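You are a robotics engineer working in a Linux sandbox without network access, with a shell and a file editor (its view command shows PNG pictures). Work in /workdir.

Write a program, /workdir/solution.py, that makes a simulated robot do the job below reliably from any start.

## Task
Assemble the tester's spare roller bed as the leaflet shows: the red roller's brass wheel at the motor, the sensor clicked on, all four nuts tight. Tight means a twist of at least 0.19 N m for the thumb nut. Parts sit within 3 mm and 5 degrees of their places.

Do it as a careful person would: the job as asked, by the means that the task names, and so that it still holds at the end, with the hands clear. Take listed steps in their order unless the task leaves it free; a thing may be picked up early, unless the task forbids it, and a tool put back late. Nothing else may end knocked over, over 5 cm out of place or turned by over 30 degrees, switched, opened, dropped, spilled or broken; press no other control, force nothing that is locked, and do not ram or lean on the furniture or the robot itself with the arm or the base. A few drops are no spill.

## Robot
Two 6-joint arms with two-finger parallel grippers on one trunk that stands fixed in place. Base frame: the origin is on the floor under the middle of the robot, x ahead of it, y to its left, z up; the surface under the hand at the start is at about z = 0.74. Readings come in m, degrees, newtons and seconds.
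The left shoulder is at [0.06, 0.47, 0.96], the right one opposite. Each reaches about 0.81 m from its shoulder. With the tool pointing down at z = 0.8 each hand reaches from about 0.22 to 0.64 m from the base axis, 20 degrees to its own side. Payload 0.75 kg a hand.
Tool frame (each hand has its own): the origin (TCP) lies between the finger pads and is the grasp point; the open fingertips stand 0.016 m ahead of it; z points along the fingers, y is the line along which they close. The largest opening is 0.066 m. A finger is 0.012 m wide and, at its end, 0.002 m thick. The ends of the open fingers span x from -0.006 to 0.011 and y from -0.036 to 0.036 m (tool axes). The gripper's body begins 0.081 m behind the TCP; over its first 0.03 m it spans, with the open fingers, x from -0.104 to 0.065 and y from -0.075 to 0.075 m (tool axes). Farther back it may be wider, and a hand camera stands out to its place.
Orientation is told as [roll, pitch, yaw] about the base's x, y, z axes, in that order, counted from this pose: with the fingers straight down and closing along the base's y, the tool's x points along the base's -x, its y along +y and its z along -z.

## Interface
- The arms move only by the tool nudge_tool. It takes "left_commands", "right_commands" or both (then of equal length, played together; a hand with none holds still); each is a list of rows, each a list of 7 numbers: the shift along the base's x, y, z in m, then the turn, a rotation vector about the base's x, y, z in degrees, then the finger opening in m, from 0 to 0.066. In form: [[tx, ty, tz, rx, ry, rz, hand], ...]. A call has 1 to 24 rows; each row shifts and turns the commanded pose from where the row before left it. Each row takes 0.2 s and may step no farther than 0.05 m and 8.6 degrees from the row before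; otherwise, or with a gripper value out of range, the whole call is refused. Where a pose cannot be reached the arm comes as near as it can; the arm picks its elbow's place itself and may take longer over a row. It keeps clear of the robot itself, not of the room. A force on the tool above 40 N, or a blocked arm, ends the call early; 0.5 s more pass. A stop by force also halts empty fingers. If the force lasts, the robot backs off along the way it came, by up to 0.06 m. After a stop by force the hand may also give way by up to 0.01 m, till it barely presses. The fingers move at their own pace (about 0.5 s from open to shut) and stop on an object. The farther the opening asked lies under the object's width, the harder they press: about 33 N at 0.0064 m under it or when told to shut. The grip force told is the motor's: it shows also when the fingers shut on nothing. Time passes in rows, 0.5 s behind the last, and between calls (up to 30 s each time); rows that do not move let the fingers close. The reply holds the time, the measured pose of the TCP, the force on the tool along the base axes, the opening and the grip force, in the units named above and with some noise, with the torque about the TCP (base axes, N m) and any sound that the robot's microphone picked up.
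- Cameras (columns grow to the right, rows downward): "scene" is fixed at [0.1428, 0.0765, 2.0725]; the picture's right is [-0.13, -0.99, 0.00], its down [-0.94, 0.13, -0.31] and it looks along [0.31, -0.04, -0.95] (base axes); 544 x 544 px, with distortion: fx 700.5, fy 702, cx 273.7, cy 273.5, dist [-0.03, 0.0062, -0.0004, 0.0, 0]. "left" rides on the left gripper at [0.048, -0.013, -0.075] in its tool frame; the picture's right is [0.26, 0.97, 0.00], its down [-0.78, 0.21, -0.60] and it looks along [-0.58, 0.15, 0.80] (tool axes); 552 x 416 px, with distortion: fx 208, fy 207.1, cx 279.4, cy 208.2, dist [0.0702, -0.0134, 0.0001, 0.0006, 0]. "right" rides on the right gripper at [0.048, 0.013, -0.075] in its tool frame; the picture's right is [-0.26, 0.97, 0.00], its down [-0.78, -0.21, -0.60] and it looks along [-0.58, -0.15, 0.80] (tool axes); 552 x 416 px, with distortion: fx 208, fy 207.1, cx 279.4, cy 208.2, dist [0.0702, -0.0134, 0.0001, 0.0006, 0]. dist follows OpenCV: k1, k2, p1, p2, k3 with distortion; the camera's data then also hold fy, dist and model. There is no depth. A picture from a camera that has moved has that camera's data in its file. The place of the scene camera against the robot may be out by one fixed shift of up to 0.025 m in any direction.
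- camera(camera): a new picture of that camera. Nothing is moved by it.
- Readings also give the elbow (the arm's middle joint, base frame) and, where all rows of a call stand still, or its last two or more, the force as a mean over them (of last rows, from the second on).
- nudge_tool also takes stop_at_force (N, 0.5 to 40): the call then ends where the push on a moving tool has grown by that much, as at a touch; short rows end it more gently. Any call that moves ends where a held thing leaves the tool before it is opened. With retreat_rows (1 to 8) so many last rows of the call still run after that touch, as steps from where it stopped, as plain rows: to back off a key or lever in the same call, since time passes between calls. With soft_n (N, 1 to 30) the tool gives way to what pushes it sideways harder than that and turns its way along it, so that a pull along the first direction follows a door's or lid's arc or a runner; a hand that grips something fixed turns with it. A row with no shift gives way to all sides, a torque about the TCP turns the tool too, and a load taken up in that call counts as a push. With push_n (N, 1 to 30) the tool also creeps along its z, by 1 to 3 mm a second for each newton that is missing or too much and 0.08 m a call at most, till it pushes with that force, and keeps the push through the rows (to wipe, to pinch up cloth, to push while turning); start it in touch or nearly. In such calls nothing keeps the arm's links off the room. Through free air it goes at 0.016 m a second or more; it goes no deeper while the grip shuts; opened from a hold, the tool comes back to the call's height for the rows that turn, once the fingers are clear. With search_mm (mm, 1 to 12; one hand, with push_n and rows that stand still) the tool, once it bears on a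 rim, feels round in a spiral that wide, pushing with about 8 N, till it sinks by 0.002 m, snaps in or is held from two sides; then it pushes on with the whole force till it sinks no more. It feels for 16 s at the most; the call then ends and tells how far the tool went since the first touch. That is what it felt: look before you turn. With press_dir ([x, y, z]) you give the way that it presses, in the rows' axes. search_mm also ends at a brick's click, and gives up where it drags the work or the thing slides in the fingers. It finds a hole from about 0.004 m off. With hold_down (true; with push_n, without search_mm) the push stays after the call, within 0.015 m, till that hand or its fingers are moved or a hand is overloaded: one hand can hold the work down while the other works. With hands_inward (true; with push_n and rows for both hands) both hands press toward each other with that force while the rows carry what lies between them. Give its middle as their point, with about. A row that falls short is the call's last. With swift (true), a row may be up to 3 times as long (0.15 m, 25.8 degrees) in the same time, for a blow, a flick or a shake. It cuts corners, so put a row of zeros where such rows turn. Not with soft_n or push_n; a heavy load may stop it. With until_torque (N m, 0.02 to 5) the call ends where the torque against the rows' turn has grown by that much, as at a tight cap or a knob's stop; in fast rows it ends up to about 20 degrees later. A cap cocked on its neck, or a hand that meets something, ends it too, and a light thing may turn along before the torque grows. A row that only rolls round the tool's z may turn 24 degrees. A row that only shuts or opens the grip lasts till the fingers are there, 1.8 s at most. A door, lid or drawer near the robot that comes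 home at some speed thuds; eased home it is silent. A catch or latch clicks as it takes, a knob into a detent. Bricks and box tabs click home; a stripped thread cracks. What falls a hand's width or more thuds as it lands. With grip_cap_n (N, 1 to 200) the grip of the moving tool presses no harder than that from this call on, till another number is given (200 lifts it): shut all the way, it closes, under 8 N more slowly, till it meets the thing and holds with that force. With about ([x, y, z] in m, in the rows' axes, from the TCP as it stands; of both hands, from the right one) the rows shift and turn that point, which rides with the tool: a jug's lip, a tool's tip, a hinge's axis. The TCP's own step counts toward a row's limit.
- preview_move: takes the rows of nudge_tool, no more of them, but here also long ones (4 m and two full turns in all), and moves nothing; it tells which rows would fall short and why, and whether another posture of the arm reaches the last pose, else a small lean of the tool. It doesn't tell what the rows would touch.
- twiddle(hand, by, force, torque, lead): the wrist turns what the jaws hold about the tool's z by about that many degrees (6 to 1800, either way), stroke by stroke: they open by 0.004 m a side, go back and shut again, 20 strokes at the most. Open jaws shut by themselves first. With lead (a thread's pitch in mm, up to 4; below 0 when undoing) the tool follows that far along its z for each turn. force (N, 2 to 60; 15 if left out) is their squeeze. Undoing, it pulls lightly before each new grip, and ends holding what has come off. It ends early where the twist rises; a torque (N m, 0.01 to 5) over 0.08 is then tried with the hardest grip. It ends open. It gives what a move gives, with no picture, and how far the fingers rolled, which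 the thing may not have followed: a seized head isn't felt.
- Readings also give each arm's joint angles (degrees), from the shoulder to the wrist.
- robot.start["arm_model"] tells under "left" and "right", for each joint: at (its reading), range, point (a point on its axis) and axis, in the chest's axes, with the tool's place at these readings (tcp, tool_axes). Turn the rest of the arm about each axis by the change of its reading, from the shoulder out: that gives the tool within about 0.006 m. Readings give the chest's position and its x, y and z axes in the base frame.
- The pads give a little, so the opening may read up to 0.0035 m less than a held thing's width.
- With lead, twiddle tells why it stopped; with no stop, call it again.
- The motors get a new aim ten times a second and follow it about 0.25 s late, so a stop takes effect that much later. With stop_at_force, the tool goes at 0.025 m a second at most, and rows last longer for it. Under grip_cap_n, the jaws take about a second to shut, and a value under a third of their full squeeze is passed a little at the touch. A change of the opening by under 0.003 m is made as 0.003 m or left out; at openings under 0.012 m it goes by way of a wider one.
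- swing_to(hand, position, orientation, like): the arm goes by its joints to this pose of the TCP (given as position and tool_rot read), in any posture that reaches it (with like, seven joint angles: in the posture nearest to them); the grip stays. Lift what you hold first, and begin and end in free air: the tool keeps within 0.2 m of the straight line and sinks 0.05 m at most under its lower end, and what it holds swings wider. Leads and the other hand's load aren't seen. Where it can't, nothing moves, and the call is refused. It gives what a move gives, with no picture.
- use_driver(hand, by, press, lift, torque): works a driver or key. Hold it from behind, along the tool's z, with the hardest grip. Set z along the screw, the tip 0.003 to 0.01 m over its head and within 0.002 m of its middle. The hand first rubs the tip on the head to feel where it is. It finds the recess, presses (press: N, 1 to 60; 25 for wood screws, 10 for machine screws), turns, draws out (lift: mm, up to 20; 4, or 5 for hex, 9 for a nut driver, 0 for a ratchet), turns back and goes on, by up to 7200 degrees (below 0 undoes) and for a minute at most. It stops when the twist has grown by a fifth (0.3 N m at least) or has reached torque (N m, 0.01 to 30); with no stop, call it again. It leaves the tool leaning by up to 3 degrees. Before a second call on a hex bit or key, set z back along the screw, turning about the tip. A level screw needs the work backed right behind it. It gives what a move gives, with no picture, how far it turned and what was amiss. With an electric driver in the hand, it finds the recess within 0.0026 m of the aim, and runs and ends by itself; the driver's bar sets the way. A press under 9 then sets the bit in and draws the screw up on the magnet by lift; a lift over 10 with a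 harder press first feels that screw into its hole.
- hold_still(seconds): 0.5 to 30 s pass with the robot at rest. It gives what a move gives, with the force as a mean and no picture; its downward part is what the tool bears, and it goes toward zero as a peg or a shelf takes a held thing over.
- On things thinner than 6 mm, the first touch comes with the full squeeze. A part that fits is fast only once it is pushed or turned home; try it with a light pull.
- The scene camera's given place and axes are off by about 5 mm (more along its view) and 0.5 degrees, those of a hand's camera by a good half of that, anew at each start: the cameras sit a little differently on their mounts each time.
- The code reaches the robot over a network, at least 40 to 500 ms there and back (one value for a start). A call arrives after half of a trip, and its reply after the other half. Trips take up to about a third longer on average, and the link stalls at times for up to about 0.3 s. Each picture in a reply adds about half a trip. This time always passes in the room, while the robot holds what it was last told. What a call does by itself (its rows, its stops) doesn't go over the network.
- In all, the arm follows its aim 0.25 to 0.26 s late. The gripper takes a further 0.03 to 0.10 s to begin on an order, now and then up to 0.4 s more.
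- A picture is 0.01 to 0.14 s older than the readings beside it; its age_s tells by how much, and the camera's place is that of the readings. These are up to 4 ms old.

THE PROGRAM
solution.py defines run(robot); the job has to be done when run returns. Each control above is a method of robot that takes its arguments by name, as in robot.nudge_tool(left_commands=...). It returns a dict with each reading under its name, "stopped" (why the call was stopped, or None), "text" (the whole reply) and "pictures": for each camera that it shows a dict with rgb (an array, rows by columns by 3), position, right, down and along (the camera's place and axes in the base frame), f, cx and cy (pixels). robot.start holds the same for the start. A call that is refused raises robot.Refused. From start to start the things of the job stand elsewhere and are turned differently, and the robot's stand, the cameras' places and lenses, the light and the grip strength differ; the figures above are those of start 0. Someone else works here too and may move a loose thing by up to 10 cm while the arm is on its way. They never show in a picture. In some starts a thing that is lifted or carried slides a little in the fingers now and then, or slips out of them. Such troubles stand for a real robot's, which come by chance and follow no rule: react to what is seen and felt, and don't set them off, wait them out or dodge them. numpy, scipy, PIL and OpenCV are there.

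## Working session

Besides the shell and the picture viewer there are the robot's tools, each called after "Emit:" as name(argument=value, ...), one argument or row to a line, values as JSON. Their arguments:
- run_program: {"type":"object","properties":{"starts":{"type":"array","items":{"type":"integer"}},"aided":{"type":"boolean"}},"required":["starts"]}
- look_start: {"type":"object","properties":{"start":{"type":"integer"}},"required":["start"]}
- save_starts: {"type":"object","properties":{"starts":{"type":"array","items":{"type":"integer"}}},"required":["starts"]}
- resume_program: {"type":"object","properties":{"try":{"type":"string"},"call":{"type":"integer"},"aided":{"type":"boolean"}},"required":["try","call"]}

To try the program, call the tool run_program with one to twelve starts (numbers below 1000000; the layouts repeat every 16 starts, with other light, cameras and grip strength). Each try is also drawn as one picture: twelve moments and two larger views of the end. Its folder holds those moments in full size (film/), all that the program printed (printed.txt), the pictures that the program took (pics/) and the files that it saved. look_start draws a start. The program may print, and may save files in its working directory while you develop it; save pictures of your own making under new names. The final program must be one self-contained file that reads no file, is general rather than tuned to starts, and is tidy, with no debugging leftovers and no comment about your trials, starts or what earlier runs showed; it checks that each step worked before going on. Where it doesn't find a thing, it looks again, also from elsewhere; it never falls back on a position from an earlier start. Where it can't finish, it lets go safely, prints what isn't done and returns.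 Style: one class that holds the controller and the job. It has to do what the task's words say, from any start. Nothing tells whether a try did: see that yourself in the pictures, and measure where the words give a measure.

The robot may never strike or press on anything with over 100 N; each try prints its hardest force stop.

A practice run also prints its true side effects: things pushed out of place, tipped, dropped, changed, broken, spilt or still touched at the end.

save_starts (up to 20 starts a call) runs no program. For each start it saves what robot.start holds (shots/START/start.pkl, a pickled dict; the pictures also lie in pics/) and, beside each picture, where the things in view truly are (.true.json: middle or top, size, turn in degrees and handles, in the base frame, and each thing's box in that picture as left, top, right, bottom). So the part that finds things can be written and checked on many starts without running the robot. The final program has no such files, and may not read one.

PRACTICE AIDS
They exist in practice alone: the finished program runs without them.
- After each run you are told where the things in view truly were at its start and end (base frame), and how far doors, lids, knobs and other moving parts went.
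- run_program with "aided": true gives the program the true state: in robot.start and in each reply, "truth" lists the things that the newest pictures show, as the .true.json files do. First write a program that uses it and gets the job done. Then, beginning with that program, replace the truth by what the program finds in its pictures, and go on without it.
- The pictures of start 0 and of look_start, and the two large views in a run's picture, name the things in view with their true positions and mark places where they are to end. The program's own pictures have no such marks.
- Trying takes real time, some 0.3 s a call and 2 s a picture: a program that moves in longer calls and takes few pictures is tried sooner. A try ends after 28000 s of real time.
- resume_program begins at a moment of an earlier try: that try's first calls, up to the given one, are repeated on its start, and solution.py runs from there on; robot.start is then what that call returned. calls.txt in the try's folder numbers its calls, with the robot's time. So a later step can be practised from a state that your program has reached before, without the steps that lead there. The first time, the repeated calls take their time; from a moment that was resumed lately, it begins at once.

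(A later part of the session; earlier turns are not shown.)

View /workdir/pics/a.png

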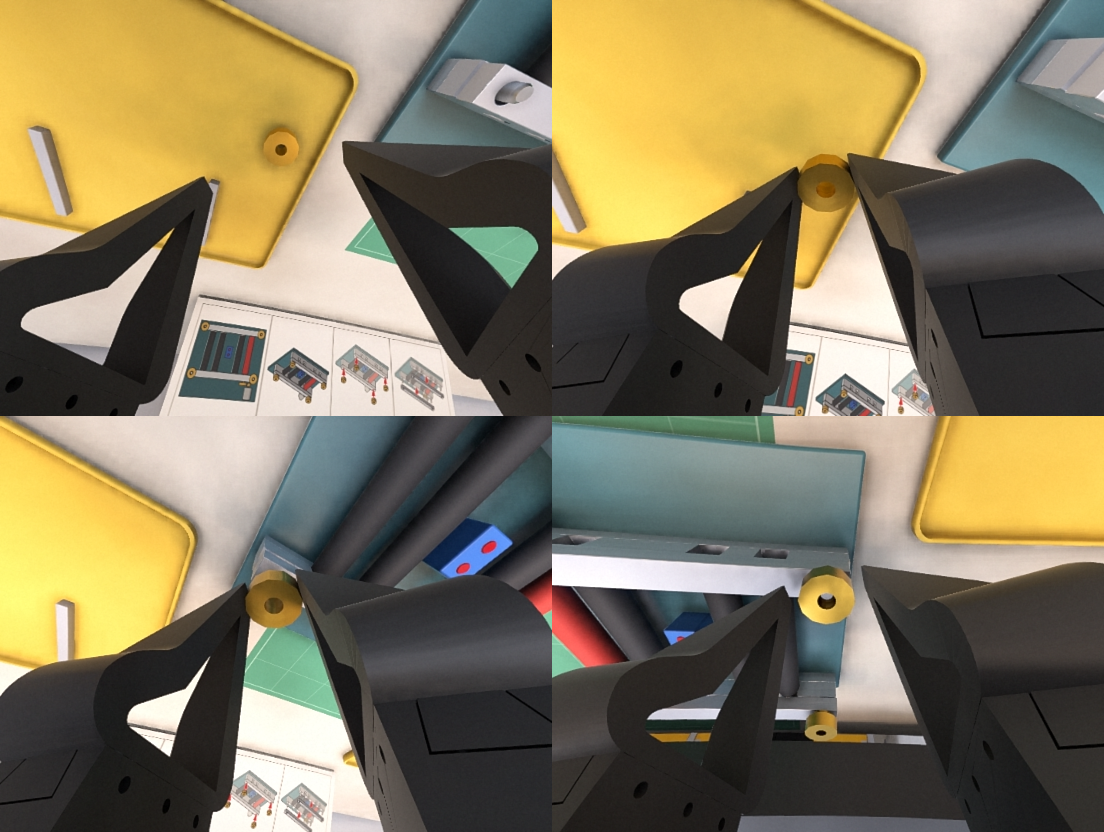

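Emit:
run_program(
  starts=[232,233,234,235,248,249,250,251,252,253,254,255],
)

```text
start 232: the program ran to its end; ended at 1424 s after 665 calls; force stops 0; side effects: none; picture: runs/053_start232/film.png
truly, at the start (base frame, m): roller bed frame middle [0.546, -0.016, 0.77], turned 3.0 degrees; drive roller middle [0.588, 0.235, 0.759], turned -111.0 degrees; idle roller middle [0.615, 0.327, 0.759], turned -111.0 degrees; idle roller middle [0.598, 0.283, 0.759], turned -111.0 degrees; idle roller middle [0.563, 0.193, 0.759], turned -111.0 degrees; clamp bar middle [0.58, -0.285, 0.758], turned -90.0 degrees; clamp bar middle [0.63, -0.285, 0.758], turned -90.0 degrees; speed sensor middle [0.437, -0.403, 0.752], turned 117.0 degrees; thumb nut middle [0.515, -0.183, 0.751], turned 90.0 degrees; thumb nut middle [0.493, -0.235, 0.751], turned 90.0 degrees; thumb nut middle [0.487, -0.294, 0.751], turned -21.0 degrees; thumb nut middle [0.405, -0.345, 0.747], turned -83.0 degrees; clamp tray middle [0.56, -0.285, 0.746], turned -90.0 degrees
truly, at the end (base frame, m): roller bed frame middle [0.363, 0.015, 0.77], turned 0.0 degrees; drive roller middle [0.296, 0.005, 0.772], turned 0.0 degrees; idle roller middle [0.43, -0.005, 0.772], turned -180.0 degrees; idle roller middle [0.33, -0.005, 0.772], turned -180.0 degrees; idle roller middle [0.396, -0.003, 0.772], turned -180.0 degrees; clamp bar middle [0.364, 0.058, 0.786], turned -180.0 degrees; clamp bar middle [0.363, -0.065, 0.786], turned -180.0 degrees; speed sensor middle [0.363, -0.003, 0.765], turned -179.0 degrees; thumb nut middle [0.265, 0.057, 0.799], turned 165.0 degrees; thumb nut middle [0.461, -0.064, 0.799], turned -166.0 degrees; thumb nut middle [0.461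, 0.058, 0.799], turned 80.0 degrees; thumb nut middle [0.265, -0.065, 0.799], turned -12.0 degrees; playmat middle [0.536, 0.512, 0.76], its own corners [[0.465, 0.606, 0.745], [0.483, 0.428, 0.746], [0.608, 0.417, 0.778], [0.596, 0.606, 0.745]], 29% lying open; mat tray middle [0.535, 0.515, 0.757], turned -90.0 degrees; yellow plug middle [0.245, 0.727, 0.746], turned 0.0 degrees; red plug middle [0.345, 0.732, 0.746], turned 0.0 degrees
The roller bed is assembled.

start 233: the program ran to its end; ended at 1273 s after 696 calls; force stops 0; side effects: none; picture: runs/053_start233/film.png
truly, at the start (base frame, m): roller bed frame middle [0.572, -0.105, 0.77], turned -97.0 degrees; drive roller middle [0.522, 0.128, 0.759], turned -93.0 degrees; idle roller middle [0.518, 0.225, 0.759], turned -93.0 degrees; idle roller middle [0.516, 0.177, 0.759], turned -93.0 degrees; idle roller middle [0.512, 0.081, 0.759], turned -93.0 degrees; clamp bar middle [0.58, -0.385, 0.758], turned -90.0 degrees; clamp bar middle [0.654, -0.367, 0.755], turned 90.0 degrees; speed sensor middle [0.38, -0.456, 0.752], turned 153.0 degrees; thumb nut middle [0.515, -0.283, 0.751], turned 90.0 degrees; thumb nut middle [0.493, -0.335, 0.751], turned 90.0 degrees; thumb nut middle [0.437, -0.359, 0.747], turned -6.0 degrees; thumb nut middle [0.518, -0.485, 0.751], turned 159.0 degrees; roller tray middle [0.515, 0.152, 0.748], turned -93.0 degrees; clamp tray middle [0.56, -0.385, 0.746], turned -90.0 degrees
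truly, at the end (base frame, m): roller bed frame middle [0.348, -0.079, 0.77], turned -91.0 degrees; drive roller middle [0.339, -0.012, 0.772], turned -91.0 degrees; idle roller middle [0.328, -0.112, 0.772], turned -91.0 degrees; idle roller middle [0.328, -0.145, 0.772], turned -91.0 degrees; idle roller middle [0.331, -0.046, 0.772], turned -91.0 degrees; clamp bar middle [0.392, -0.08, 0.786], turned -91.0 degrees; clamp bar middle [0.268, -0.078, 0.786], turned -91.0 degrees; speed sensor middle [0.33, -0.079, 0.765], turned 90.0 degrees; thumb nut middle [0.267, -0.176, 0.799], turned 160.0 degrees; thumb nut middle [0.389, -0.178, 0.799], turned 156.0 degrees; thumb nut middle [0.27, 0.02, 0.799], turned 91.0 degrees; thumb nut middle [0.392, 0.018, 0.799], turned -111.0 degrees; yellow plug middle [0.245, 0.627, 0.746], turned 0.0 degrees; red plug middle [0.345, 0.632, 0.746], turned 0.0 degrees; playmat middle [0.536, 0.412, 0.76], its own corners [[0.465, 0.506, 0.745], [0.483, 0.328, 0.746], [0.608, 0.317, 0.778], [0.596, 0.506, 0.745]], 29% lying open; mat tray middle [0.535, 0.415, 0.757], turned -90.0 degrees
The roller bed is assembled.

start 234: the program ran to its end; ended at 1444 s after 699 calls; force stops 0; side effects: none; picture: runs/053_start234/film.png
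truly, at the start (base frame, m): roller bed frame middle [0.576, -0.051, 0.77], turned 17.0 degrees; drive roller middle [0.546, 0.183, 0.759], turned -93.0 degrees; idle roller middle [0.543, 0.28, 0.759], turned -93.0 degrees; idle roller middle [0.54, 0.232, 0.759], turned -93.0 degrees; idle roller middle [0.535, 0.136, 0.759], turned -93.0 degrees; clamp bar middle [0.577, -0.447, 0.758], turned -88.0 degrees; clamp bar middle [0.67, -0.346, 0.757], turned -72.0 degrees; speed sensor middle [0.375, -0.423, 0.752], turned 63.0 degrees; thumb nut middle [0.515, -0.233, 0.751], turned 90.0 degrees; thumb nut middle [0.493, -0.285, 0.751], turned 90.0 degrees; thumb nut middle [0.436, -0.352, 0.747], turned -28.0 degrees; thumb nut middle [0.471, -0.412, 0.751], turned 68.0 degrees; clamp tray middle [0.56, -0.335, 0.746], turned -90.0 degrees; roller tray middle [0.539, 0.207, 0.748], turned -93.0 degrees
truly, at the end (base frame, m): roller bed frame middle [0.351, -0.011, 0.77], turned -1.0 degrees; drive roller middle [0.284, -0.021, 0.772], turned -1.0 degrees; idle roller middle [0.418, -0.031, 0.772], turned 179.0 degrees; idle roller middle [0.318, -0.03, 0.772], turned 179.0 degrees; idle roller middle [0.383, -0.032, 0.772], turned 179.0 degrees; clamp bar middle [0.353, 0.032, 0.786], turned -1.0 degrees; clamp bar middle [0.348, -0.091, 0.786], turned -1.0 degrees; speed sensor middle [0.351, -0.03, 0.765], turned 179.0 degrees; thumb nut middle [0.45, 0.029, 0.799], turned 129.0 degrees; thumb nut middle [0.254, 0.034, 0.799], turned 164.0 degrees; thumb nut middle [0.251, -0.088, 0.799], turned 63.0 degrees; thumb nut middle [0.447, -0.093, 0.799], turned 145.0 degrees; yellow plug middle [0.245, 0.677, 0.746], turned 0.0 degrees; red plug middle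 [0.345, 0.682, 0.746], turned 0.0 degrees; playmat middle [0.536, 0.462, 0.76], its own corners [[0.465, 0.556, 0.745], [0.483, 0.378, 0.746], [0.608, 0.367, 0.778], [0.596, 0.556, 0.745]], 29% lying open; mat tray middle [0.535, 0.465, 0.757], turned -90.0 degrees
The roller bed is assembled.

start 235: the program ran to its end; ended at 1391 s after 712 calls; force stops 0; side effects: none; picture: runs/053_start235/film.png
truly, at the start (base frame, m): roller bed frame middle [0.5, 0.011, 0.77], turned -91.0 degrees; drive roller middle [0.502, 0.25, 0.759], turned -82.0 degrees; idle roller middle [0.482, 0.344, 0.759], turned -82.0 degrees; idle roller middle [0.488, 0.296, 0.759], turned -82.0 degrees; idle roller middle [0.501, 0.201, 0.759], turned -82.0 degrees; clamp bar middle [0.519, -0.244, 0.758], turned -85.0 degrees; clamp bar middle [0.58, -0.285, 0.758], turned -90.0 degrees; speed sensor middle [0.433, -0.389, 0.756], turned -76.0 degrees; thumb nut middle [0.465, -0.183, 0.751], turned 90.0 degrees; thumb nut middle [0.443, -0.235, 0.751], turned 90.0 degrees; thumb nut middle [0.316, -0.271, 0.747], turned 150.0 degrees; thumb nut middle [0.341, -0.337, 0.747], turned 58.0 degrees; roller tray middle [0.492, 0.271, 0.748], turned -82.0 degrees
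truly, at the end (base frame, m): roller bed frame middle [0.344, 0.0, 0.77], turned -89.0 degrees; drive roller middle [0.334, 0.067, 0.772], turned -89.0 degrees; idle roller middle [0.327, -0.067, 0.772], turned -89.0 degrees; idle roller middle [0.326, -0.033, 0.772], turned -89.0 degrees; idle roller middle [0.326, 0.033, 0.772], turned -89.0 degrees; clamp bar middle [0.388, 0.0, 0.786], turned -89.0 degrees; clamp bar middle [0.266, -0.001, 0.786], turned -89.0 degrees; speed sensor middle [0.326, 0.0, 0.766], turned 90.0 degrees; thumb nut middle [0.266, -0.099, 0.799], turned 168.0 degrees; thumb nut middle [0.388, -0.097, 0.799], turned 147.0 degrees; thumb nut middle [0.386, 0.099, 0.799], turned -109.0 degrees; thumb nut middle [0.264, 0.097, 0.799], turned 135.0 degrees; playmat middle [0.486, 0.512, 0.76], its own corners [[0.415, 0.606, 0.745], [0.433, 0.428, 0.746], [0.558, 0.417, 0.778], [0.546, 0.606, 0.745]], 29% lying open; mat tray middle [0.485, 0.515, 0.757], turned -90.0 degrees; red plug middle [0.295, 0.732, 0.746], turned 0.0 degrees; yellow plug middle [0.195, 0.727, 0.746], turned 0.0 degrees
The roller bed is assembled.

start 248: the program ran to its end; ended at 1208 s after 671 calls; force stops 0; side effects: none; picture: runs/053_start248/film.png
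truly, at the start (base frame, m): roller bed frame middle [0.546, -0.016, 0.77], turned 3.0 degrees; drive roller middle [0.588, 0.235, 0.759], turned -111.0 degrees; idle roller middle [0.615, 0.327, 0.759], turned -111.0 degrees; idle roller middle [0.598, 0.283, 0.759], turned -111.0 degrees; idle roller middle [0.563, 0.193, 0.759], turned -111.0 degrees; clamp bar middle [0.58, -0.285, 0.758], turned -90.0 degrees; clamp bar middle [0.63, -0.285, 0.758], turned -90.0 degrees; speed sensor middle [0.437, -0.403, 0.752], turned 117.0 degrees; thumb nut middle [0.515, -0.183, 0.751], turned 90.0 degrees; thumb nut middle [0.493, -0.235, 0.751], turned 90.0 degrees; thumb nut middle [0.487, -0.294, 0.751], turned -21.0 degrees; thumb nut middle [0.405, -0.345, 0.747], turned -83.0 degrees; clamp tray middle [0.56, -0.285, 0.746], turned -90.0 degrees; roller tray middle [0.589, 0.259, 0.748], turned -111.0 degrees
truly, at the end (base frame, m): roller bed frame middle [0.361, 0.009, 0.77], turned 1.0 degrees; drive roller middle [0.294, -0.004, 0.772], turned 1.0 degrees; idle roller middle [0.328, -0.01, 0.772], turned -179.0 degrees; idle roller middle [0.393, -0.011, 0.772], turned -179.0 degrees; idle roller middle [0.428, -0.009, 0.772], turned -179.0 degrees; clamp bar middle [0.361, 0.052, 0.786], turned -179.0 degrees; clamp bar middle [0.361, -0.071, 0.786], turned -179.0 degrees; speed sensor middle [0.361, -0.01, 0.765], turned -179.0 degrees; thumb nut middle [0.46, -0.07, 0.799], turned 148.0 degrees; thumb nut middle [0.458, 0.052, 0.799], turned 132.0 degrees; thumb nut middle [0.262, 0.051, 0.799], turned 75.0 degrees; thumb nut middle [0.264, -0.071, 0.799], turned -9.0 degrees; playmat middle [0.536, 0.512, 0.76], its own corners [[0.465, 0.606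, 0.745], [0.483, 0.428, 0.746], [0.608, 0.417, 0.778], [0.596, 0.606, 0.745]], 29% lying open; mat tray middle [0.535, 0.515, 0.757], turned -90.0 degrees; yellow plug middle [0.245, 0.727, 0.746], turned 0.0 degrees; red plug middle [0.345, 0.732, 0.746], turned 0.0 degrees
The roller bed is assembled.

start 249: the program ran to its end; ended at 1244 s after 666 calls; force stops 0; side effects: none; picture: runs/053_start249/film.png
truly, at the start (base frame, m): roller bed frame middle [0.572, -0.105, 0.77], turned -97.0 degrees; drive roller middle [0.522, 0.128, 0.759], turned -93.0 degrees; idle roller middle [0.518, 0.225, 0.759], turned -93.0 degrees; idle roller middle [0.516, 0.177, 0.759], turned -93.0 degrees; idle roller middle [0.512, 0.081, 0.759], turned -93.0 degrees; clamp bar middle [0.58, -0.385, 0.758], turned -90.0 degrees; clamp bar middle [0.654, -0.367, 0.755], turned 90.0 degrees; speed sensor middle [0.38, -0.456, 0.752], turned 153.0 degrees; thumb nut middle [0.515, -0.283, 0.751], turned 90.0 degrees; thumb nut middle [0.493, -0.335, 0.751], turned 90.0 degrees; thumb nut middle [0.437, -0.359, 0.747], turned -6.0 degrees; thumb nut middle [0.518, -0.485, 0.751], turned 159.0 degrees; clamp tray middle [0.56, -0.385, 0.746], turned -90.0 degrees; roller tray middle [0.515, 0.152, 0.748], turned -93.0 degrees
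truly, at the end (base frame, m): roller bed frame middle [0.36, -0.076, 0.77], turned -91.0 degrees; drive roller middle [0.351, -0.009, 0.772], turned -91.0 degrees; idle roller middle [0.341, -0.109, 0.772], turned -91.0 degrees; idle roller middle [0.342, -0.043, 0.772], turned -91.0 degrees; idle roller middle [0.34, -0.143, 0.772], turned -91.0 degrees; clamp bar middle [0.403, -0.077, 0.786], turned -91.0 degrees; clamp bar middle [0.28, -0.075, 0.786], turned -91.0 degrees; speed sensor middle [0.341, -0.076, 0.765], turned 90.0 degrees; thumb nut middle [0.282, 0.023, 0.799], turned 166.0 degrees; thumb nut middle [0.278, -0.173, 0.799], turned 168.0 degrees; thumb nut middle [0.4, -0.175, 0.799], turned 56.0 degrees; thumb nut middle [0.404, 0.021, 0.799], turned -60.0 degrees; yellow plug middle [0.245, 0.627, 0.746], turned 0.0 degrees; red plug middle [0.345, 0.632, 0.746], turned 0.0 degrees; playmat middle [0.536, 0.412, 0.76], its own corners [[0.465, 0.506, 0.745], [0.483, 0.328, 0.746], [0.608, 0.317, 0.778], [0.596, 0.506, 0.745]], 29% lying open; mat tray middle [0.535, 0.415, 0.757], turned -90.0 degrees
The roller bed is assembled.

start 250: the program ran to its end; ended at 910 s after 450 calls; force stops 0; side effects: none; picture: runs/053_start250/film.png
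truly, at the start (base frame, m): roller bed frame middle [0.576, -0.051, 0.77], turned 17.0 degrees; drive roller middle [0.546, 0.183, 0.759], turned -93.0 degrees; idle roller middle [0.543, 0.28, 0.759], turned -93.0 degrees; idle roller middle [0.54, 0.232, 0.759], turned -93.0 degrees; idle roller middle [0.535, 0.136, 0.759], turned -93.0 degrees; clamp bar middle [0.577, -0.447, 0.758], turned -88.0 degrees; clamp bar middle [0.67, -0.346, 0.757], turned -72.0 degrees; speed sensor middle [0.375, -0.423, 0.752], turned 63.0 degrees; thumb nut middle [0.515, -0.233, 0.751], turned 90.0 degrees; thumb nut middle [0.493, -0.285, 0.751], turned 90.0 degrees; thumb nut middle [0.436, -0.352, 0.747], turned -28.0 degrees; thumb nut middle [0.471, -0.412, 0.751], turned 68.0 degrees; clamp tray middle [0.56, -0.335, 0.746], turned -90.0 degrees; roller tray middle [0.539, 0.207, 0.748], turned -93.0 degrees
truly, at the end (base frame, m): roller bed frame middle [0.352, -0.007, 0.77], turned -1.0 degrees; drive roller middle [0.285, -0.018, 0.772], turned -1.0 degrees; idle roller middle [0.419, -0.026, 0.772], turned 179.0 degrees; idle roller middle [0.384, -0.026, 0.772], turned 179.0 degrees; idle roller middle [0.318, -0.026, 0.772], turned 179.0 degrees; clamp bar middle [0.353, 0.036, 0.786], turned -1.0 degrees; clamp bar middle [0.682, -0.343, 0.754], turned -77.0 degrees; speed sensor middle [0.351, -0.026, 0.765], turned 179.0 degrees; thumb nut middle [0.515, -0.233, 0.751], turned 90.0 degrees; thumb nut middle [0.493, -0.285, 0.751], turned 90.0 degrees; thumb nut middle [0.436, -0.352, 0.747], turned -28.0 degrees; thumb nut middle [0.471, -0.412, 0.751], turned 68.0 degrees; playmat middle [0.536, 0.462, 0.76], its own corners [[0.465, 0.556, 0.745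], [0.483, 0.378, 0.746], [0.608, 0.367, 0.778], [0.596, 0.556, 0.745]], 29% lying open; mat tray middle [0.535, 0.465, 0.757], turned -90.0 degrees; clamp tray middle [0.56, -0.335, 0.746], turned -90.0 degrees; roller tray middle [0.539, 0.207, 0.748], turned -93.0 degrees
Stopped: the clamp bar has moved. Not done: clamp bar, thumb nut, thumb nut, thumb nut, thumb nut

start 251: the program ran to its end; ended at 1242 s after 657 calls; force stops 0; side effects: none; picture: runs/053_start251/film.png
truly, at the start (base frame, m): roller bed frame middle [0.5, 0.011, 0.77], turned -91.0 degrees; drive roller middle [0.502, 0.25, 0.759], turned -82.0 degrees; idle roller middle [0.482, 0.344, 0.759], turned -82.0 degrees; idle roller middle [0.488, 0.296, 0.759], turned -82.0 degrees; idle roller middle [0.501, 0.201, 0.759], turned -82.0 degrees; clamp bar middle [0.519, -0.244, 0.758], turned -85.0 degrees; clamp bar middle [0.58, -0.285, 0.758], turned -90.0 degrees; speed sensor middle [0.433, -0.389, 0.756], turned -76.0 degrees; thumb nut middle [0.465, -0.183, 0.751], turned 90.0 degrees; thumb nut middle [0.443, -0.235, 0.751], turned 90.0 degrees; thumb nut middle [0.316, -0.271, 0.747], turned 150.0 degrees; thumb nut middle [0.341, -0.337, 0.747], turned 58.0 degrees; clamp tray middle [0.51, -0.285, 0.746], turned -90.0 degrees; roller tray middle [0.491, 0.272, 0.748], turned -82.0 degrees
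truly, at the end (base frame, m): roller bed frame middle [0.347, 0.0, 0.77], turned -90.0 degrees; drive roller middle [0.336, 0.067, 0.772], turned -90.0 degrees; idle roller middle [0.33, 0.032, 0.772], turned -90.0 degrees; clamp bar middle [0.39, 0.0, 0.786], turned -90.0 degrees; clamp bar middle [0.268, 0.0, 0.786], turned -90.0 degrees; speed sensor middle [0.329, 0.0, 0.765], turned -90.0 degrees; thumb nut middle [0.39, 0.098, 0.799], turned 87.0 degrees; thumb nut middle [0.268, 0.098, 0.799], turned 165.0 degrees; playmat middle [0.486, 0.512, 0.76], its own corners [[0.415, 0.606, 0.745], [0.432, 0.429, 0.746], [0.558, 0.417, 0.778], [0.546, 0.606, 0.745]], 29% lying open; mat tray middle [0.485, 0.515, 0.757], turned -90.0 degrees; red plug middle [0.295, 0.733, 0.746], turned 0.0 degrees; yellow plug middle [0.195, 0.728, 0.746], turned 0.0 degrees; roller tray middle [0.491, 0.271, 0.748], turned -82.0 degrees; clamp tray middle [0.51, -0.285, 0.746], turned -90.0 degrees
The roller bed is assembled.

start 252: the program ran to its end; ended at 1940 s after 1045 calls; force stops 0; side effects: none; picture: runs/053_start252/film.png
truly, at the start (base frame, m): roller bed frame middle [0.537, 0.038, 0.77], turned 10.0 degrees; drive roller middle [0.561, 0.272, 0.759], turned -93.0 degrees; idle roller middle [0.559, 0.368, 0.759], turned -93.0 degrees; idle roller middle [0.556, 0.321, 0.759], turned -93.0 degrees; idle roller middle [0.551, 0.225, 0.759], turned -93.0 degrees; clamp bar middle [0.517, -0.296, 0.758], turned -75.0 degrees; clamp bar middle [0.633, -0.231, 0.746], turned 87.0 degrees; speed sensor middle [0.307, -0.311, 0.752], turned 171.0 degrees; thumb nut middle [0.465, -0.133, 0.751], turned 90.0 degrees; thumb nut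 middle [0.443, -0.185, 0.751], turned 90.0 degrees; thumb nut middle [0.309, -0.236, 0.747], turned 48.0 degrees; thumb nut middle [0.362, -0.24, 0.747], turned 172.0 degrees; clamp tray middle [0.51, -0.235, 0.746], turned -90.0 degrees; roller tray middle [0.555, 0.296, 0.748], turned -93.0 degrees
truly, at the end (base frame, m): roller bed frame middle [0.371, 0.013, 0.77], turned 0.0 degrees; drive roller middle [0.303, 0.003, 0.772], turned 0.0 degrees; idle roller middle [0.338, -0.007, 0.772], turned 180.0 degrees; idle roller middle [0.403, -0.006, 0.772], turned 180.0 degrees; idle roller middle [0.437, -0.006, 0.772], turned 180.0 degrees; clamp bar middle [0.372, 0.056, 0.786], turned 180.0 degrees; clamp bar middle [0.37, -0.068, 0.786], turned 180.0 degrees; speed sensor middle [0.37, -0.006, 0.765], turned 180.0 degrees; thumb nut middle [0.468, -0.067, 0.799], turned 133.0 degrees; thumb nut middle [0.273, 0.055, 0.799], turned 163.0 degrees; thumb nut middle [0.272, -0.067, 0.799], turned 101.0 degrees; thumb nut middle [0.305, 0.105, 0.765], turned 86.0 degrees; playmat middle [0.486, 0.562, 0.76], its own corners [[0.415, 0.656, 0.745], [0.433, 0.478, 0.746], [0.558, 0.467, 0.778], [0.546, 0.656, 0.745]], 29% lying open; mat tray middle [0.485, 0.565, 0.757], turned -90.0 degrees; roller tray middle [0.555, 0.295, 0.748], turned -93.0 degrees; clamp tray middle [0.51, -0.235, 0.746], turned -90.0 degrees
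Stopped: the thumb nut isn't where it was seen. Not done: thumb nut

start 253: the program ran to its end; ended at 1291 s after 632 calls; force stops 0; side effects: none; picture: runs/053_start253/film.png
truly, at the start (base frame, m): roller bed frame middle [0.489, -0.004, 0.77], turned -94.0 degrees; drive roller middle [0.556, 0.26, 0.759], turned -89.0 degrees; idle roller middle [0.546, 0.356, 0.759], turned -89.0 degrees; idle roller middle [0.547, 0.308, 0.759], turned -89.0 degrees; idle roller middle [0.549, 0.212, 0.759], turned -89.0 degrees; clamp bar middle [0.415, -0.436, 0.748], turned 177.0 degrees; clamp bar middle [0.619, -0.367, 0.757], turned -125.0 degrees; thumb nut middle [0.465, -0.183, 0.751], turned 90.0 degrees; thumb nut middle [0.443, -0.235, 0.751], turned 90.0 degrees; thumb nut middle [0.485, -0.323, 0.751], turned 10.0 degrees; thumb nut middle [0.443, -0.339, 0.751], turned 90.0 degrees; clamp tray middle [0.51, -0.285, 0.746], turned -90.0 degrees
truly, at the end (base frame, m): roller bed frame middle [0.352, -0.002, 0.77], turned -90.0 degrees; drive roller middle [0.34, 0.065, 0.772], turned -90.0 degrees; idle roller middle [0.333, 0.031, 0.772], turned -90.0 degrees; idle roller middle [0.333, -0.069, 0.772], turned -90.0 degrees; idle roller middle [0.333, -0.035, 0.772], turned -90.0 degrees; clamp bar middle [0.273, -0.003, 0.786], turned -90.0 degrees; clamp bar middle [0.395, -0.001, 0.786], turned -90.0 degrees; speed sensor middle [0.333, -0.002, 0.765], turned -90.0 degrees; thumb nut middle [0.395, -0.1, 0.799], turned 150.0 degrees; thumb nut middle [0.273, -0.1, 0.799], turned 164.0 degrees; thumb nut middle [0.272, 0.096, 0.799], turned 99.0 degrees; thumb nut middle [0.394, 0.096, 0.799], turned 111.0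 degrees; playmat middle [0.486, 0.512, 0.76], its own corners [[0.415, 0.606, 0.745], [0.433, 0.428, 0.746], [0.558, 0.417, 0.778], [0.546, 0.606, 0.745]], 29% lying open; mat tray middle [0.485, 0.515, 0.757], turned -90.0 degrees; red plug middle [0.295, 0.732, 0.746], turned 0.0 degrees; yellow plug middle [0.195, 0.727, 0.746], turned 0.0 degrees
The roller bed is assembled.

start 254: the program ran to its end; ended at 1772 s after 833 calls; force stops 0; side effects: none; picture: runs/053_start254/film.png
truly, at the start (base frame, m): roller bed frame middle [0.459, -0.049, 0.77], turned -7.0 degrees; drive roller middle [0.55, 0.204, 0.759], turned -80.0 degrees; idle roller middle [0.525, 0.298, 0.759], turned -80.0 degrees; idle roller middle [0.534, 0.25, 0.759], turned -80.0 degrees; idle roller middle [0.55, 0.156, 0.759], turned -80.0 degrees; clamp bar middle [0.527, -0.367, 0.758], turned 79.0 degrees; clamp bar middle [0.606, -0.388, 0.758], turned 78.0 degrees; speed sensor middle [0.455, -0.435, 0.756], turned -90.0 degrees; thumb nut middle [0.465, -0.233, 0.751], turned 90.0 degrees; thumb nut middle [0.443, -0.285, 0.751], turned 90.0 degrees; thumb nut middle [0.428, -0.328, 0.751], turned 90.0 degrees; thumb nut middle [0.386, -0.398, 0.747], turned 30.0 degrees; clamp tray middle [0.51, -0.335, 0.746], turned -90.0 degrees; roller tray middle [0.538, 0.226, 0.748], turned -80.0 degrees
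truly, at the end (base frame, m): roller bed frame middle [0.349, -0.005, 0.77], turned -6.0 degrees; drive roller middle [0.281, -0.01, 0.772], turned -6.0 degrees; idle roller middle [0.413, -0.03, 0.772], turned 174.0 degrees; idle roller middle [0.38, -0.026, 0.772], turned 174.0 degrees; idle roller middle [0.314, -0.02, 0.772], turned 174.0 degrees; clamp bar middle [0.353, 0.038, 0.786], turned -6.0 degrees; clamp bar middle [0.339, -0.085, 0.786], turned -6.0 degrees; speed sensor middle [0.347, -0.023, 0.765], turned -6.0 degrees; thumb nut middle [0.256, 0.048, 0.799], turned 160.0 degrees; thumb nut middle [0.243, -0.073, 0.799], turned 169.0 degrees; thumb nut middle [0.451, 0.026, 0.799], turned -158.0 degrees; thumb nut middle [0.437, -0.095, 0.799], turned 95.0 degrees; playmat middle [0.486, 0.462, 0.76], its own corners [[0.415, 0.556, 0.745], [0.432, 0.379, 0.746], [0.558, 0.367, 0.778], [0.546, 0.556, 0.745]], 29% lying open; mat tray middle [0.485, 0.465, 0.757], turned -90.0 degrees; red plug middle [0.295, 0.683, 0.746], turned 0.0 degrees; yellow plug middle [0.195, 0.678, 0.746], turned 0.0 degrees
The roller bed is assembled.

start 255: the program ran to its end; ended at 1529 s after 876 calls; force stops 0; side effects: none; picture: runs/053_start255/film.png
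truly, at the start (base frame, m): roller bed frame middle [0.466, -0.052, 0.77], turned 86.0 degrees; drive roller middle [0.569, 0.202, 0.759], turned -98.0 degrees; idle roller middle [0.575, 0.299, 0.759], turned -98.0 degrees; idle roller middle [0.568, 0.251, 0.759], turned -98.0 degrees; idle roller middle [0.555, 0.156, 0.759], turned -98.0 degrees; clamp bar middle [0.58, -0.335, 0.758], turned -90.0 degrees; clamp bar middle [0.675, -0.23, 0.748], turned -92.0 degrees; speed sensor middle [0.525, -0.441, 0.756], turned 116.0 degrees; thumb nut middle [0.515, -0.233, 0.751], turned 90.0 degrees; thumb nut middle [0.493, -0.285, 0.751], turned 90.0 degrees; thumb nut middle [0.539, -0.323, 0.751], turned -146.0 degrees; thumb nut middle [0.357, -0.366, 0.747], turned 138.0 degrees; clamp tray middle [0.56, -0.335, 0.746], turned -90.0 degrees; roller tray middle [0.565, 0.226, 0.748], turned -98.0 degrees
truly, at the end (base frame, m): roller bed frame middle [0.307, -0.003, 0.77], turned 90.0 degrees; drive roller middle [0.317, -0.071, 0.772], turned 90.0 degrees; idle roller middle [0.324, 0.063, 0.772], turned -90.0 degrees; idle roller middle [0.325, -0.037, 0.772], turned -90.0 degrees; idle roller middle [0.324, 0.029, 0.772], turned -90.0 degrees; clamp bar middle [0.265, -0.004, 0.786], turned -90.0 degrees; clamp bar middle [0.387, -0.002, 0.786], turned -90.0 degrees; speed sensor middle [0.325, -0.003, 0.765], turned -91.0 degrees; thumb nut middle [0.264, 0.094, 0.799], turned -159.0 degrees; thumb nut middle [0.386, 0.095, 0.799], turned 168.0 degrees; thumb nut middle [0.265, -0.102, 0.8], turned -47.0 degrees; thumb nut middle [0.387, -0.101, 0.799], turned -164.0 degrees; yellow plug middle [0.245, 0.677, 0.746], turned 0.0 degrees; red plug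 middle [0.345, 0.682, 0.746], turned 0.0 degrees; playmat middle [0.536, 0.462, 0.76], its own corners [[0.465, 0.556, 0.745], [0.483, 0.378, 0.746], [0.608, 0.367, 0.778], [0.596, 0.556, 0.745]], 29% lying open; mat tray middle [0.535, 0.465, 0.757], turned -90.0 degrees
The roller bed is assembled.
```

View /workdir/runs/053_start250/film.png

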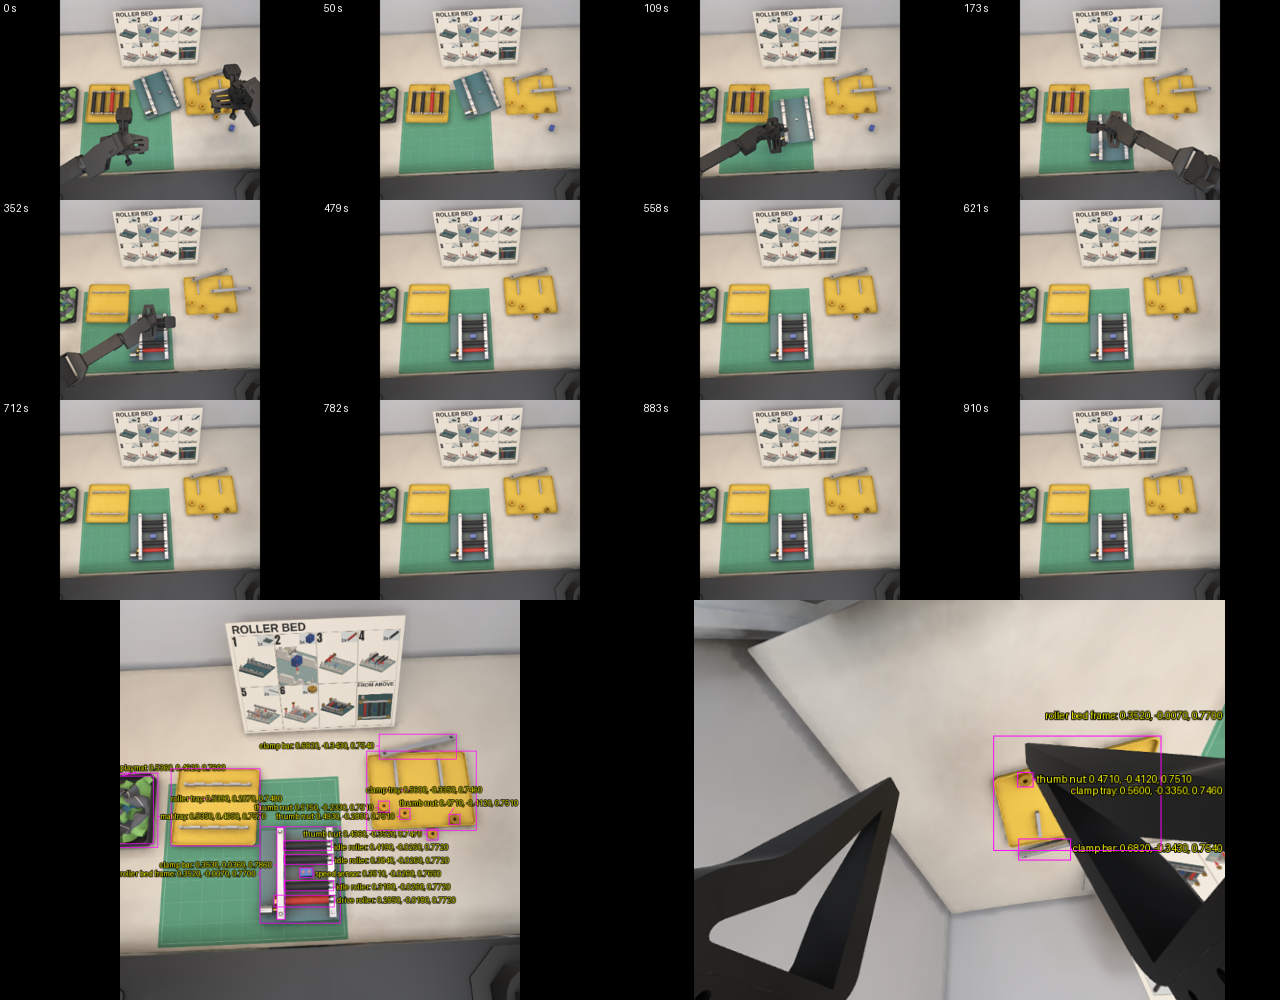

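```bash
cd /workdir; cat dev/pv.py dev/seq.py; ls runs/053_start250/pics/*.png | sed 's/.*\///; s/.png//' | tr '\n' ' '; echo; sed -n '200,450p' runs/053_start250/calls.txt | awk '{printf "%s:%s:%s ", $1,int($2),substr($4,1,2)}'
```

```text
import sys,glob,os
import numpy as np
from PIL import Image,ImageDraw
run='/workdir/runs/'+sys.argv[1]
fs=sorted(glob.glob(run+'/pics/*.png'),key=lambda f:int(os.path.basename(f).split('_')[0]))
sel=[]
for a in sys.argv[2:]:
    lo,hi=(a.split('-')*2)[:2]
    sel+=[f for f in fs if int(lo)<=int(os.path.basename(f).split('_')[0])<=int(hi) and (os.environ.get('K','') in f)]
B=os.environ.get('B'); Z=float(os.environ.get('Z',1)); C=int(os.environ.get('C',3)); ims=[]
for f in sel:
    im=Image.open(f).convert('RGB')
    if B: im=im.crop(tuple(map(int,B.split(','))))
    im=im.resize((int(im.width*Z),int(im.height*Z)),Image.BICUBIC); ImageDraw.Draw(im).text((3,3),os.path.basename(f)[:-4],fill=(255,0,0)); ims.append(im)
w=max(i.width for i in ims); h=max(i.height for i in ims); S=Image.new('RGB',(w*C,h*((len(ims)+C-1)//C)))
for i,im in enumerate(ims): S.paste(im,(i%C*w,i//C*h))
S.save('/workdir/pics/a.png')
import sys,glob,os,itertools
run='/workdir/runs/'+sys.argv[1]
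calls=[l.split() for l in open(run+'/calls.txt')]
pics=sorted((int(os.path.basename(f).split('_')[0]),os.path.basename(f).split('_')[1][0]) for f in glob.glob(run+'/pics/*.png'))
if len(sys.argv)<3: print(pics[:12], len(pics), sum(c[3]=='camera' for c in calls))
cams=iter(pics[3:] if pics[0][0]==0 else pics)
out=[]
for c in calls:
    if c[3]=='camera': n,k=next(cams); out.append(k.upper() if k!='s' else ' [S%d@%s]'%(n,c[0]))
    else: out.append('.' if c[3]=='nudge_tool' else '~')
s=''.join(out)
import re
print(re.sub(r'\.{3,}',lambda m:str(len(m.group())),s))
000_left 000_right 000_scene 002_left 004_right 008_scene 011_left 013_left 016_left 020_right 023_right 026_right 029_scene 030_scene 034_left 039_right 065_scene 069_left 075_right 097_scene 099_right 101_right 104_right 108_right 112_right 114_right 126_left 128_left 130_left 135_left 138_left 141_left 148_left 154_left 156_left 159_left 161_left 165_left 169_left 171_left 175_left 181_left 183_left 185_left 188_left 192_left 194_left 196_left 204_left 209_left 212_left 214_left 216_left 221_left 224_left 226_left 231_left 236_left 240_right 243_right 245_right 250_right 252_right 254_right 260_right 266_right 268_right 271_right 274_right 282_scene 283_scene 284_scene 286_right 288_right 292_scene 293_scene 294_scene 296_right 298_right 300_right 302_right 308_left 310_right 311_scene 313_left 315_left 317_left 322_right 324_right 326_right 328_scene 329_scene 330_scene 332_right 334_right 336_right 338_right 340_right 342_right 346_left 348_left 350_left 352_left 354_left 356_left 360_scene 361_scene 362_scene 364_right 366_right 368_right 370_right 372_right 374_right 377_left 380_left 382_left 384_left 386_left 388_left 392_scene 393_scene 395_right 397_right 399_right 409_left 411_right 412_scene 414_left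 416_left 418_left 422_right 424_right 427_right 429_scene 430_scene 432_left 434_left 436_left 440_scene 441_scene 443_left 445_left 447_left 451_scene 452_scene 454_right 457_right 459_right 465_left 467_right 468_scene 470_left 472_left 474_left 478_right 480_right 482_right 484_scene 485_scene 487_right 490_right 
200:370:nu 201:370:ca 202:375:nu 203:380:nu 204:380:ca 205:388:nu 206:391:nu 207:391:ca 208:394:nu 209:394:ca 210:396:nu 211:397:nu 212:399:nu 213:399:ca 214:404:nu 215:404:ca 216:407:nu 217:407:ca 218:410:nu 219:411:nu 220:413:nu 221:415:nu 222:416:nu 223:416:ca 224:418:nu 225:419:nu 226:421:nu 227:423:nu 228:423:ca 229:429:nu 230:430:ca 231:437:nu 232:439:nu 233:439:ca 234:442:nu 235:442:ca 236:444:nu 237:446:nu 238:446:sw 239:447:sw 240:449:nu 241:454:nu 242:456:nu 243:456:ca 244:457:ca 245:459:ca 246:464:nu 247:465:ca 248:470:nu 249:470:ca 250:473:sw 251:474:sw 252:479:nu 253:479:ca 254:480:ca 255:482:ca 256:487:nu 257:487:ca 258:490:nu 259:490:ca 260:494:nu 261:494:ca 262:500:nu 263:500:ca 264:504:sw 265:504:sw 266:509:nu 267:510:sw 268:510:ca 269:511:sw 270:511:ca 271:511:ca 272:518:nu 273:518:ca 274:524:nu 275:524:ca 276:529:nu 277:529:ca 278:536:nu 279:538:nu 280:542:nu 281:542:ca 282:547:nu 283:547:ca 284:553:nu 285:553:ca 286:557:nu 287:557:ca 288:559:ca 289:560:ca 290:565:nu 291:565:ca 292:569:nu 293:569:ca 294:573:nu 295:573:ca 296:578:nu 297:578:ca 298:582:nu 299:582:ca 300:586:nu 301:586:ca 302:590:nu 303:594:nu 304:594:ca 305:598:nu 306:598:ca 307:602:nu 308:602:ca 309:607:nu 310:607:ca 311:610:nu 312:610:ca 313:614:nu 314:614:ca 315:616:sw 316:617:sw 317:620:nu 318:620:ca 319:621:ca 320:623:ca 321:627:nu 322:627:ca 323:631:nu 324:631:ca 325:635:nu 326:635:ca 327:639:nu 328:640:ca 329:643:nu 330:643:ca 331:647:nu 332:647:ca 333:651:nu 334:655:nu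 335:655:ca 336:659:nu 337:659:ca 338:663:nu 339:663:ca 340:667:nu 341:667:ca 342:671:nu 343:671:ca 344:675:nu 345:675:ca 346:677:sw 347:678:sw 348:681:nu 349:681:ca 350:682:ca 351:688:nu 352:688:ca 353:693:nu 354:693:ca 355:696:nu 356:696:ca 357:698:nu 358:700:nu 359:701:nu 360:703:nu 361:703:sw 362:704:sw 363:705:nu 364:709:nu 365:710:sw 366:710:ca 367:712:sw 368:712:ca 369:712:ca 370:719:nu 371:719:ca 372:723:nu 373:723:ca 374:729:nu 375:729:ca 376:736:nu 377:737:nu 378:741:nu 379:741:ca 380:746:nu 381:746:ca 382:752:nu 383:752:ca 384:757:nu 385:757:ca 386:758:ca 387:763:nu 388:763:ca 389:769:nu 390:769:ca 391:776:nu 392:776:ca 393:777:sw 394:778:sw 395:781:nu 396:781:ca 397:782:ca 398:787:nu 399:787:ca 400:794:nu 401:794:ca 402:797:nu 403:797:ca 404:798:sw 405:799:sw 406:802:nu 407:803:ca 408:804:ca 409:809:nu 410:809:ca 411:819:nu 412:821:nu 413:821:ca 414:824:nu 415:824:ca 416:825:sw 417:826:sw 418:832:nu 419:837:nu 420:838:sw 421:838:ca 422:839:sw 423:839:ca 424:840:ca 425:846:nu 426:846:ca 427:850:nu 428:850:ca 429:856:nu 430:856:ca 431:862:nu 432:863:nu 433:867:nu 434:867:ca 435:872:nu 436:872:ca 437:878:nu 438:878:ca 439:883:nu 440:883:ca 441:884:ca 442:889:nu 443:889:ca 444:898:nu 445:901:nu 446:901:ca 447:902:sw 448:903:sw 449:908:nu 450:910:nu 
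```

```bash
cd /workdir; K=right C=3 Z=0.8 python3 dev/pv.py 053_start250 266-274 286-288 395-399 454-459 487
```

```text
(no output)
```

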